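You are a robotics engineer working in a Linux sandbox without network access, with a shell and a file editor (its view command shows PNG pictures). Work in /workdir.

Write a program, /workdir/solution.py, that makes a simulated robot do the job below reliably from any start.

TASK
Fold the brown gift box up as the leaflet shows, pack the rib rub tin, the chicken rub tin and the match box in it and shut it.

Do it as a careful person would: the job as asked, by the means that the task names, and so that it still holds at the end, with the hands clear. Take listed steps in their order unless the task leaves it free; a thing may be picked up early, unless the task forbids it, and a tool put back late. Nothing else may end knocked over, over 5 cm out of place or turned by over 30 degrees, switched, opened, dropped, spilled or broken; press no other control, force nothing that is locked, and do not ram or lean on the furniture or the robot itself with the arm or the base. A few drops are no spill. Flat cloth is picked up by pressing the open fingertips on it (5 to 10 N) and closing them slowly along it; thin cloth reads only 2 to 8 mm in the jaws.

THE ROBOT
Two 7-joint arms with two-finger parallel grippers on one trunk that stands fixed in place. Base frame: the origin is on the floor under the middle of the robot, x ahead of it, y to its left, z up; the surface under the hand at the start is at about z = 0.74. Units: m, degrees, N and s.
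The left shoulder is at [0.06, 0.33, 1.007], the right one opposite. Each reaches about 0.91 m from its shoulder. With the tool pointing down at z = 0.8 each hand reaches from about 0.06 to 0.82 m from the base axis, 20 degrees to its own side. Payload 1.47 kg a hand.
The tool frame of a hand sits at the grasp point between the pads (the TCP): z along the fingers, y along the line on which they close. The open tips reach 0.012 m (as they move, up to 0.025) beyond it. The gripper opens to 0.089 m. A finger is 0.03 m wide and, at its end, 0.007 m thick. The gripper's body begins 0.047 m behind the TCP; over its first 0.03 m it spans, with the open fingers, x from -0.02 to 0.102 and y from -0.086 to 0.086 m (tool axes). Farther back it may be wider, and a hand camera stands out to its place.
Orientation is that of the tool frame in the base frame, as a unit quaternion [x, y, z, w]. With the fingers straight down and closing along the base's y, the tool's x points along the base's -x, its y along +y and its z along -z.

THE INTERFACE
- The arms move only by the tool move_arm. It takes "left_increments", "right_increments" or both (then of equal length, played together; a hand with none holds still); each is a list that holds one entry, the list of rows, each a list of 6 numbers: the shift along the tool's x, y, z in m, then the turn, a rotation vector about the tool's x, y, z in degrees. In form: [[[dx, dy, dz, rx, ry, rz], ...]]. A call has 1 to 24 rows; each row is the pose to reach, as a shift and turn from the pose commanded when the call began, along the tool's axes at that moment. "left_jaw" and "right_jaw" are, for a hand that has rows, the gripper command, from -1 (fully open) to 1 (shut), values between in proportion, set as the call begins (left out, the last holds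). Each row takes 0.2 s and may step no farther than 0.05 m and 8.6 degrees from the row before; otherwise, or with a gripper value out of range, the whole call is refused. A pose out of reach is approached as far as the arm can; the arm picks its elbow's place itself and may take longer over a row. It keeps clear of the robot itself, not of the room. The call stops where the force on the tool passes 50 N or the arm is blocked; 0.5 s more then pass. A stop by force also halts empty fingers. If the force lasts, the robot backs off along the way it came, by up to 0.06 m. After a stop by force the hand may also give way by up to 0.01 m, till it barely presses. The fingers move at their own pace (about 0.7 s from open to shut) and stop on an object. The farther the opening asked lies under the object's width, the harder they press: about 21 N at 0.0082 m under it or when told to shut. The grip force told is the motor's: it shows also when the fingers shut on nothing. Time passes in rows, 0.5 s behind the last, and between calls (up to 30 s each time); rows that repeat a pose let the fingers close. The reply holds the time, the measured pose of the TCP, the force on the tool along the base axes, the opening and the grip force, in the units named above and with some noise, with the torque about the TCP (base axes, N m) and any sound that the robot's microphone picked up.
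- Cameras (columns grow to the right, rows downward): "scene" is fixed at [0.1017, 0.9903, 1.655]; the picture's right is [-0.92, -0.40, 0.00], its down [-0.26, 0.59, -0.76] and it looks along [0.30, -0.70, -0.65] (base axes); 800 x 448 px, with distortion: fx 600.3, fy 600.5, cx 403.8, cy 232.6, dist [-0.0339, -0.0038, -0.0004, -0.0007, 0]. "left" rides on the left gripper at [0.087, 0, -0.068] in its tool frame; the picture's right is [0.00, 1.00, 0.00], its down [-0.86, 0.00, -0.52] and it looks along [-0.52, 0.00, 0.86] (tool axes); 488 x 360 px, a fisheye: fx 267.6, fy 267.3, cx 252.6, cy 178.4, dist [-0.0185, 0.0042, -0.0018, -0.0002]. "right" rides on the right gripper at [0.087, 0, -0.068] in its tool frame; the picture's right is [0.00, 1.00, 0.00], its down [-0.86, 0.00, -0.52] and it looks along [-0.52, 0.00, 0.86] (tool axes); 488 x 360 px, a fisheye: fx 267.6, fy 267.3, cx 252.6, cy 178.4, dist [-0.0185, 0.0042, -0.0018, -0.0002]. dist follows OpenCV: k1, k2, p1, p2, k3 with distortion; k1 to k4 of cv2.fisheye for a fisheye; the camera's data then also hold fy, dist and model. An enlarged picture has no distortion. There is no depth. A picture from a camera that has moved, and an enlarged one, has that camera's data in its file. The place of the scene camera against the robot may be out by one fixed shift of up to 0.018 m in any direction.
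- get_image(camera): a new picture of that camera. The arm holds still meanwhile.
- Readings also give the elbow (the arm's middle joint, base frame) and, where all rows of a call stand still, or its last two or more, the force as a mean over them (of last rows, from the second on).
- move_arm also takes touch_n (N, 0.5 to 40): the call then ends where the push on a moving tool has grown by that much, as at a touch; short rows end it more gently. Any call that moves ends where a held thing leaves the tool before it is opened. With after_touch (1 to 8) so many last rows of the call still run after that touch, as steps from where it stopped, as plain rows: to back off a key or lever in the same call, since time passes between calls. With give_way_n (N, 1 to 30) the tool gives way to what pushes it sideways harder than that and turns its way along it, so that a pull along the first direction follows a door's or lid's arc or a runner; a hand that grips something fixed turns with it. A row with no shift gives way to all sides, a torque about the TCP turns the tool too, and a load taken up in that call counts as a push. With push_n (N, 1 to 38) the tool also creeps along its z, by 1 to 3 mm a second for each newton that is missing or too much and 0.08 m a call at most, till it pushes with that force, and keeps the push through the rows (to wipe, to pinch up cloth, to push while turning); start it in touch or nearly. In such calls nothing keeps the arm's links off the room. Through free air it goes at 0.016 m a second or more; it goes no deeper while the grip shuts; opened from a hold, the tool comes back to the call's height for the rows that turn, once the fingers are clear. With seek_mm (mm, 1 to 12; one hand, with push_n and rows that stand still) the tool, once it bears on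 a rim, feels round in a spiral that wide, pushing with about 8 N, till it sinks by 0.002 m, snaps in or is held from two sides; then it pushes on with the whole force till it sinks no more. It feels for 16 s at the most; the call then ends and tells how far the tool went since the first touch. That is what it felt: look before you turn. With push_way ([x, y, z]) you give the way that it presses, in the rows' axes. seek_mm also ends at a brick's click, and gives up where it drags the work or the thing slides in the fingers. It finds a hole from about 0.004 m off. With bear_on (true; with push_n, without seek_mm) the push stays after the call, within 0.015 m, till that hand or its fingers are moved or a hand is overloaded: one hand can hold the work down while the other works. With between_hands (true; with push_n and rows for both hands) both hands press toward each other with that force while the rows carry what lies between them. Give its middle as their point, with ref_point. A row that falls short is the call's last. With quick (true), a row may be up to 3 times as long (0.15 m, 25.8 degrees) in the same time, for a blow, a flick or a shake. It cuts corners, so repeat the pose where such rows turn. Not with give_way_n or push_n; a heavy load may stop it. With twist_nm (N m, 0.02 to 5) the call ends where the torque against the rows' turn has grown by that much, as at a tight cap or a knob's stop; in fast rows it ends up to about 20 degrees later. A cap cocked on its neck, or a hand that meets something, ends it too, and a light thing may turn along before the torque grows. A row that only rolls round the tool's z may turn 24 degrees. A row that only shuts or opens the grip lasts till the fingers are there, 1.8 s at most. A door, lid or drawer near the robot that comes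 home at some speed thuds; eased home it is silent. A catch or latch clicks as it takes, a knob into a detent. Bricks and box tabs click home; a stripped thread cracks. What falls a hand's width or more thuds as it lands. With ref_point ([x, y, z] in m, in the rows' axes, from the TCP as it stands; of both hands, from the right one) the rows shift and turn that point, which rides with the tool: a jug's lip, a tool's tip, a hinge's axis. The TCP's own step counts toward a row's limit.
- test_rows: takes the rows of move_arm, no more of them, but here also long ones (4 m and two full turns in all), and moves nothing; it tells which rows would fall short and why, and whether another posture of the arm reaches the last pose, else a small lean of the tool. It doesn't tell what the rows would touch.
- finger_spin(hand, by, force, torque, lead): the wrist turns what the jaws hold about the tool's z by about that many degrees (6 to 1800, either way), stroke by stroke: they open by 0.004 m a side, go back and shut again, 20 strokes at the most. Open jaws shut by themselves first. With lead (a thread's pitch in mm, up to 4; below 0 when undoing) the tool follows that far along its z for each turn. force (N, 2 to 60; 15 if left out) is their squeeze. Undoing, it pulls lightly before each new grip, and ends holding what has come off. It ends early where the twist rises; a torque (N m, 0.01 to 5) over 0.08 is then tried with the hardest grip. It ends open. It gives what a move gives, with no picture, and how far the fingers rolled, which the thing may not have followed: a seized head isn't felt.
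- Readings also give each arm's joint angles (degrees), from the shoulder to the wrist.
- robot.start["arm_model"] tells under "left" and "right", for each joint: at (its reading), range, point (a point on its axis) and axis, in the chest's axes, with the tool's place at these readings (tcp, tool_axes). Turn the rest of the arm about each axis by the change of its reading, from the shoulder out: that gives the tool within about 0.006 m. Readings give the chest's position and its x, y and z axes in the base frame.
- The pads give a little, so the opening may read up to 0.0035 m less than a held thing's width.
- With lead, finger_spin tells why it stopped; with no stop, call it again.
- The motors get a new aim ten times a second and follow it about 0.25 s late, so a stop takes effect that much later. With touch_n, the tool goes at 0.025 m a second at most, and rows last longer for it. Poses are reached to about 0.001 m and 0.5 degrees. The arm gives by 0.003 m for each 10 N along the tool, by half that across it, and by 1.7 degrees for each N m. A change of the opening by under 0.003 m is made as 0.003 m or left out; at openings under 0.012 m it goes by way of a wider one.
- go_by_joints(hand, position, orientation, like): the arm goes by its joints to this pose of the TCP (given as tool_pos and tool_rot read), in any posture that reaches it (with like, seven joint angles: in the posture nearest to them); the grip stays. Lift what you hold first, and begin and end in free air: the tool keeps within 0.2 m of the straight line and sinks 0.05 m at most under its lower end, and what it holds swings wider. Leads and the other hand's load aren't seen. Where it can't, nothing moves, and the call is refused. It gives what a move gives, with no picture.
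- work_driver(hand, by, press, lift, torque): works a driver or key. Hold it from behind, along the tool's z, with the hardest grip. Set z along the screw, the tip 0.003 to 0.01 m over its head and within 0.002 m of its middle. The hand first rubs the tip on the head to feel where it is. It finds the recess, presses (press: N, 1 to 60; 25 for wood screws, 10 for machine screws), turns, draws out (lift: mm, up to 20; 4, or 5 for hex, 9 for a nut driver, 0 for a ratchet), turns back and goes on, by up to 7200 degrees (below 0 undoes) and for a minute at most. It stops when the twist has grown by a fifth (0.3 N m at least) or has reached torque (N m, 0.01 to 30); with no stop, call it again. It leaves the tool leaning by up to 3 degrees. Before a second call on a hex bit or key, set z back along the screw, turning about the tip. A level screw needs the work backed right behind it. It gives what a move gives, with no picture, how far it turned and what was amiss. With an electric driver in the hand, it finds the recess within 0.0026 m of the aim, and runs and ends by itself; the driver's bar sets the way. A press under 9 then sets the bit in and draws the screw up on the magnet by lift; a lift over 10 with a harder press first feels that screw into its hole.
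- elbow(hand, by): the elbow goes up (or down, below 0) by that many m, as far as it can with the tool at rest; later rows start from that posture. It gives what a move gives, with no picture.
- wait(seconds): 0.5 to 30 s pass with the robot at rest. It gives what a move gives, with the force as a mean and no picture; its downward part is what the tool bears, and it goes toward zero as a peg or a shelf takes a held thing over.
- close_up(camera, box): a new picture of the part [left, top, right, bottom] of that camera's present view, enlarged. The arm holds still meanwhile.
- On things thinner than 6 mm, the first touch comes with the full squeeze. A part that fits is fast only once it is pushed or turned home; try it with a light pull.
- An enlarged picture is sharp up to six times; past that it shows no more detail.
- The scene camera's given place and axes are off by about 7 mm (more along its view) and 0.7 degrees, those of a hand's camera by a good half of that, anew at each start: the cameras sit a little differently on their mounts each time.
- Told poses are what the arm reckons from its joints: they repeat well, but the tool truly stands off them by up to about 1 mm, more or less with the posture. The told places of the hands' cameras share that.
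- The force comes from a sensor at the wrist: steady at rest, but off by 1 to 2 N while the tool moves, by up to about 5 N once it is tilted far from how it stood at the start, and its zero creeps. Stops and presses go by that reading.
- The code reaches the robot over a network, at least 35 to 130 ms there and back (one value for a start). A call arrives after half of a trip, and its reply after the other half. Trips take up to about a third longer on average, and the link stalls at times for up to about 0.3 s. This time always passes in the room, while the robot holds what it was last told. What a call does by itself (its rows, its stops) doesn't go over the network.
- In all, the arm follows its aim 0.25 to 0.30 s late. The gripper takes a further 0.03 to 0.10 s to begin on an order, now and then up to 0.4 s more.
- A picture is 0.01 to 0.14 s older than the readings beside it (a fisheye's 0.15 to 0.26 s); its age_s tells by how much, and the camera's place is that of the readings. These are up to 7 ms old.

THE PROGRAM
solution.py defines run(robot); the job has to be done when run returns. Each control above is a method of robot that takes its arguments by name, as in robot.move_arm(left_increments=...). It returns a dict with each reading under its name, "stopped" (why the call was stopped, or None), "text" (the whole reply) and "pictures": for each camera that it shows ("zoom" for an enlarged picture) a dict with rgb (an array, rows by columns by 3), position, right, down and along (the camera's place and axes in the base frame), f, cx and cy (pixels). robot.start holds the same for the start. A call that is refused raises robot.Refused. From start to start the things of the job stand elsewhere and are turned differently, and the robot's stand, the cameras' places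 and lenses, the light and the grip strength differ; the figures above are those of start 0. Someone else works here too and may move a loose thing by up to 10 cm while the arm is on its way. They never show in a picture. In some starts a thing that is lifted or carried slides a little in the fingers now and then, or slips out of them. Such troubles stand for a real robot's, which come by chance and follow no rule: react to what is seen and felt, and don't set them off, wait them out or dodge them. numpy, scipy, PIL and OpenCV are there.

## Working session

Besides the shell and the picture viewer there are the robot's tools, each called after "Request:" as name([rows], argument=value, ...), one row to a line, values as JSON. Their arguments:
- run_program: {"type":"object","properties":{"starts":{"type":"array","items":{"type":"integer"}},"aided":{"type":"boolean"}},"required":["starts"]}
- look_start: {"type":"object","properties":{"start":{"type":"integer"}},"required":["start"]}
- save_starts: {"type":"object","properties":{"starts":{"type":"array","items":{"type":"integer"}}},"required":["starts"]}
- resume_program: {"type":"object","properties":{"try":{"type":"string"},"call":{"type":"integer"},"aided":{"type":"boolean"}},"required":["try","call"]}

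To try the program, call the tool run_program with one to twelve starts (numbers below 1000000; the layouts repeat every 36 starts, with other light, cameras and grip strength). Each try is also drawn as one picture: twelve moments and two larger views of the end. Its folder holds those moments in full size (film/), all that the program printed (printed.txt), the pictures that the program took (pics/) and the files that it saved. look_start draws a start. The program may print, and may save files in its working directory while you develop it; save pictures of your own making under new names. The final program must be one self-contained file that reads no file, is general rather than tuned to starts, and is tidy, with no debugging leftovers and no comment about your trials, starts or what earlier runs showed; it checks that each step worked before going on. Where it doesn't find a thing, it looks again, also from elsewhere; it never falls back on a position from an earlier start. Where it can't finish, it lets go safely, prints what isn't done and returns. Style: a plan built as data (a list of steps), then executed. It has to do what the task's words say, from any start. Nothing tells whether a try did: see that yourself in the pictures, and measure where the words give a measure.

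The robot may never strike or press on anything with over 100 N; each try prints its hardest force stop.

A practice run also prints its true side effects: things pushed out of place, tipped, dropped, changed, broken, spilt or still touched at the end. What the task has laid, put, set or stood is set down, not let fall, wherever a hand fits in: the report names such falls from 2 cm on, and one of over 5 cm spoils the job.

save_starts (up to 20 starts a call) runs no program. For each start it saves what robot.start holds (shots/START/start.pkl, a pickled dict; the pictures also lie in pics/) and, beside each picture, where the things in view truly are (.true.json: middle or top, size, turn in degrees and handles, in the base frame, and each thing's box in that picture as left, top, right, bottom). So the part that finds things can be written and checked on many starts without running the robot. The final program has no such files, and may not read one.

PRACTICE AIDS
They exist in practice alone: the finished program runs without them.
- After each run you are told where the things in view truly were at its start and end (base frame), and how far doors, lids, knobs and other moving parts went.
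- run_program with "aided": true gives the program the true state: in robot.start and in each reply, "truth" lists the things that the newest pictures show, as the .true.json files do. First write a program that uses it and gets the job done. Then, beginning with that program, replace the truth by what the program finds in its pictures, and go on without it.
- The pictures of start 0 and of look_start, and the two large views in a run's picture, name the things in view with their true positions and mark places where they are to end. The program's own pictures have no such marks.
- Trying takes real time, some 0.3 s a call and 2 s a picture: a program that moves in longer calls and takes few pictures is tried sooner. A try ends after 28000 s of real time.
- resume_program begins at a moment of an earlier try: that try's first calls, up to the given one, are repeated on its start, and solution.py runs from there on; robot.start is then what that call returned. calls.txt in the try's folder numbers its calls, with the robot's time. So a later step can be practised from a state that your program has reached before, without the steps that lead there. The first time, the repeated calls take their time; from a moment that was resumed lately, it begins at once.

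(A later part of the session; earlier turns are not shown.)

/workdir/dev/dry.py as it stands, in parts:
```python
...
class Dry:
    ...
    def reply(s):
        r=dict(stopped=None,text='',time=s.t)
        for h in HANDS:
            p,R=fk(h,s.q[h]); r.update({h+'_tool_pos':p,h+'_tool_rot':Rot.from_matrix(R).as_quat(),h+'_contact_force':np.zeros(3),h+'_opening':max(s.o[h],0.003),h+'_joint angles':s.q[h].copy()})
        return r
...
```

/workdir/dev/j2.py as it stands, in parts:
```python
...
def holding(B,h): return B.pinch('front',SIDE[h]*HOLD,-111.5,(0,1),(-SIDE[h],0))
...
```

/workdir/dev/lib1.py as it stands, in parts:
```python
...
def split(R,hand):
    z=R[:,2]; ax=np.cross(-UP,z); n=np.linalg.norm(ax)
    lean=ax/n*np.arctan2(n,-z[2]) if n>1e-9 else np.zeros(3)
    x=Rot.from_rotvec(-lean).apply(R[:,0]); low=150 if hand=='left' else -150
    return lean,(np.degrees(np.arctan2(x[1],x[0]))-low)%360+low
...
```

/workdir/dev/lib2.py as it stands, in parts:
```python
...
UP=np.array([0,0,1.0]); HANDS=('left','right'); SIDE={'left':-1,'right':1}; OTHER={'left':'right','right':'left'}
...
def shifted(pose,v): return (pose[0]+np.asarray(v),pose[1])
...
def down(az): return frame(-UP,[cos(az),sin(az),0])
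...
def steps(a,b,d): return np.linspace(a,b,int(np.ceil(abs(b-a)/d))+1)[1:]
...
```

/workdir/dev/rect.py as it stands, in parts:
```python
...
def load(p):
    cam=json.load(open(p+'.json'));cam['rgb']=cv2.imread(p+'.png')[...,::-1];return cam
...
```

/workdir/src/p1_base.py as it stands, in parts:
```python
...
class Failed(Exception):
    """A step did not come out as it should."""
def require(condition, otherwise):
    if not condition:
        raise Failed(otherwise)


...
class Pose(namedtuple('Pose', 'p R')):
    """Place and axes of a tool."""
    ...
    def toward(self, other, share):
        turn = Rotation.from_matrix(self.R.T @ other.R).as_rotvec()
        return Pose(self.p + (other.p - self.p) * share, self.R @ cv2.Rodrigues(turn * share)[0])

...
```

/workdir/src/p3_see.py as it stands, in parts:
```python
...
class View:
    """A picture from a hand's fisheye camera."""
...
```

```bash
cd /workdir; cat > src/p4_arms.py <<'E'


# ---------------------------------------------------------------- moving

# The joint angles near which an arm begins a piece of work, so that it stays within its ranges.
POSTURES = {
    'survey': (0, -20, 0, 110, 0, 70, -150),
    'watch': (0, -10, 0, 110, 20, 70, 110),
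    'drag': (15, 0, 15, 125, 0, 55, 30),
    'hook': (35, 0, 35, 150, -60, 35, 30),
    'front': (30, 0, 20, 135, -20, 35, -30),
    'wing': (-20, 30, 10, 110, 70, 80, 120),
    'back ear': (-20, 30, 10, 110, 70, 80, 120),
    'front ear': (-20, 10, 10, 130, 70, 80, 0),
    'ears': (-15, 12, 42, 115, -10, 55, -145),
    'side': (0, 10, 0, 130, 50, 60, 20),
    'pick': (0, 0, 0, 120, 0, 60, -30),
    'flap': (-25, 45, 22, 96, 72, 83, 46),
    'lid': (-25, 45, 22, 96, 72, 83, 46),
    'tuck': (10, 0, 10, 100, 0, 70, 120),
    'backstop': (-20, 30, 10, 100, 70, 80, -60),
}


def paced(start, ways, step, turn):
    """Rows, each a pose for every moving hand, that lead from the start along the ways in small steps."""
    rows, last = [], start
    for i in range(max(map(len, ways.values()))):
        goal = {hand: way[min(i, len(way) - 1)] for hand, way in ways.items()}
        gaps = np.array([last[hand].gap(goal[hand]) for hand in ways])
        count = max(1, int(np.ceil((gaps / (step, turn)).max() - 1e-3)))
        rows += [{hand: last[hand].toward(goal[hand], j / count) for hand in ways} for j in range(1, count + 1)]
        last = goal
    return rows


def increment(start, pose):
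    turn = Rotation.from_matrix(start.R.T @ pose.R).as_rotvec(degrees=True)
    return (start.R.T @ (pose.p - start.p)).tolist() + turn.tolist()


class Arms:
    """Both arms, moved by poses in the room. After every call it checks that they still hold what they should."""

    def __init__(self, robot):
        self.robot, self.reply = robot, robot.start
        self.aim = {hand: self.pose(hand) for hand in HANDS}
        self.unsure = set(HANDS)
        self.holding = {}
        self.clicks = 0
        self.mounts = {hand: np.zeros(6) for hand in HANDS}

    def pose(self, hand):
        place, turn = self.reply[f'{hand}_tool_pos'], self.reply[f'{hand}_tool_rot']
        return Pose(np.array(place, float), Rotation.from_quat(turn).as_matrix())

    def opening(self, hand):
        return self.reply[f'{hand}_opening']

    def force(self, hand):
        return np.array(self.reply.get(f'{hand}_mean force', self.reply[f'{hand}_contact_force']))

    def call(self, control, **arguments):
        try:
            self.reply = getattr(self.robot, control)(**arguments)
        except self.robot.Refused as refusal:
            raise Failed(f'the robot refused a move ({refusal})') from None
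        self.clicks += self.reply['text'].count('click')
        return self.reply['stopped']

    def check_holds(self):
        for hand, width in list(self.holding.items()):
            if self.opening(hand) < width / 2:
                del self.holding[hand]
                raise Failed(f'the {hand} hand lost its hold')

    def play(self, rows, jaws, **options):
        """One call of move_arm; gives why it was stopped, if it was."""
        for hand in rows[0]:
            options[f'{hand}_increments'] = [[increment(self.aim[hand], row[hand]) for row in rows]]
            if hand in jaws:
                options[f'{hand}_jaw'] = float(np.clip(1 - 2 * jaws[hand] / WIDE, -1, 1))
                self.holding.pop(hand, None)
        stopped = self.call('move_arm', **options)
        for hand, pose in rows[-1].items():
            self.aim[hand] = self.pose(hand) if stopped else pose
            if stopped:
                self.unsure.add(hand)
        self.check_holds()
        require(not stopped or 'left the tool' in stopped or 'as was asked' in stopped, f'the arm was {stopped}')
        return stopped

    def move(self, ways, jaws=(), step=0.045, turn=8.4, free=False, **options):
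        """Leads hands along lists of poses; gives whether a touch ended that. `free` ways end in free air."""
        rows = paced(self.aim, ways, step, turn)
        for _ in range(8):
            stopped = self.play(rows[:24], jaws, **options)
            if stopped and 'as was asked' in stopped:
                return True
            rows, jaws = rows[int(stopped.split()[3]) - 1 if stopped else 24:], ()
            if not rows:
                break
            rows = paced(self.aim, {hand: [row[hand] for row in rows] for hand in ways}, step, turn)
        require(not rows, 'a move did not come to its end')
        if free:
            self.aim.update({hand: self.pose(hand) for hand in self.unsure & set(ways)})
            self.unsure -= set(ways)
        return False

    def press(self, ways, force, **options):
        """Leads hands, which all have the same lean, along their ways while they press down."""
        rows = paced(self.aim, ways, 0.045, 8.4)[:24]
        way = self.aim[next(iter(ways))].R.T @ -UP
        self.play(rows, (), push_n=force, push_way=way.tolist(), **options)
        for hand in ways:
            sunk = self.aim[hand].p[2] - self.pose(hand).p[2] + self.force(hand)[2] * 4.5e-4
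            self.aim[hand] = self.aim[hand].shifted(-UP * sunk)
            self.unsure.add(hand)

    def go(self, hand, pose, posture):
        """Brings a hand through free air to a pose, with the arm in one of the postures."""
        stopped = self.call('go_by_joints', hand=hand, position=pose.p.tolist(), like=list(POSTURES[posture]),
                            orientation=Rotation.from_matrix(pose.R).as_quat().tolist())
        self.aim[hand] = self.pose(hand) if stopped else pose
        self.unsure.discard(hand)
        require(not stopped, f'the arm was {stopped}')

    def grip(self, jaws):
        self.move({hand: [self.aim[hand]] for hand in jaws}, jaws)

    def has(self, hand, width, leeway, what):
        """Checks by the opening that the shut jaws are on the thing meant, and keeps an eye on that from now on."""
        require(abs(self.opening(hand) - width) <= leeway, f'the {hand} hand did not get hold of {what}')
        self.holding[hand] = width

    def wait(self, seconds):
        self.call('wait', seconds=seconds)

    def views(self, hands=HANDS):
        self.wait(0.5)
        return [View(hand, self.robot.get_image(camera=hand)['pictures'][hand], self.mounts[hand]) for hand in hands]
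E
python3 - <<'E'
import pickle,numpy as np
m=pickle.load(open('/workdir/shots/12/start.pkl','rb'))['arm_model']
print(m['left']['range']); print(m['right']['range'])
import json
L=[json.loads(l) for l in open('/workdir/runs/029_start12/log.jsonl')]
print(L[20]['r']['text'][:1200])
d=json.load(open('/workdir/shots/12/pics/000_scene.true.json'))
for t in d['things']:
    if t['name'] in('leaflet','match box','brown gift box lid'): print(t)
E
grep -n "push_way" dev/lib2.py | head
```

```text
[[-175.0, 175.0], [-116.0, 118.0], [-175.0, 175.0], [-3.0, 181.0], [-175.0, 175.0], [-95.0, 178.0], [-175.0, 175.0]]
[[-175.0, 175.0], [-116.0, 118.0], [-175.0, 175.0], [-3.0, 181.0], [-175.0, 175.0], [-95.0, 178.0], [-175.0, 175.0]]
time: 244.5
left_tool_pos: [0.4532, 0.1039, 0.77]
left_tool_rot: [1.0, -0.001, 0.028, 0.003]
left_contact_force: [-4.4, 1.8, 14.8]
left_mean force: [-4.19, 1.65, 12.99]
left_torque: [-0.07, 0.11, -0.04]
left_opening: 0.0705
left_grip_force: 0.1
left_joint angles: [4.9, 17.7, 24.1, 134.4, -18.2, 27.6, 43.7]
left_elbow: [0.1919, 0.2971, 1.2721]
right_tool_pos: [0.4628, -0.1057, 0.7996]
right_tool_rot: [0.996, -0.001, 0.088, -0.002]
right_contact_force: [1.2, -0.6, 0.3]
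right_mean force: [0.4, -0.4, 0.65]
right_torque: [-0.13, -0.11, -0.1]
right_opening: 0.0096
right_grip_force: 28.2
right_joint angles: [20.1, 10.9, 9.3, 137.9, -16.8, 23.2, 44.2]
right_elbow: [0.1571, -0.285, 1.285]
left joints allow a turn about the tool's z of: [250.0, -190.0]
chest position: [-0.0003, -0.0001, 1.007]
chest axes: [[1.0, 0.0, 0.0003], [0.0, 1.0, 0.0], [-0.0003, 0.0, 1.0]]
heard: click, click
{'name': 'match box', 'centre': [0.486, 0.392, 0.748], 'size': [0.11, 0.046, 0.016], 'yaw': 79.0, 'tilt': 0, 'foot_top_z': [0.74, 0.756], 'box': [393, 128, 414, 151]}
61:        d=s.dense(ways,step,turn); way=kw.pop('push_way',None); first=True; s.robot_tag(tag)
67:                if way is not None: a['push_way']=[float(v) for v in s.cmd[h][1].T@unit(way)]
```

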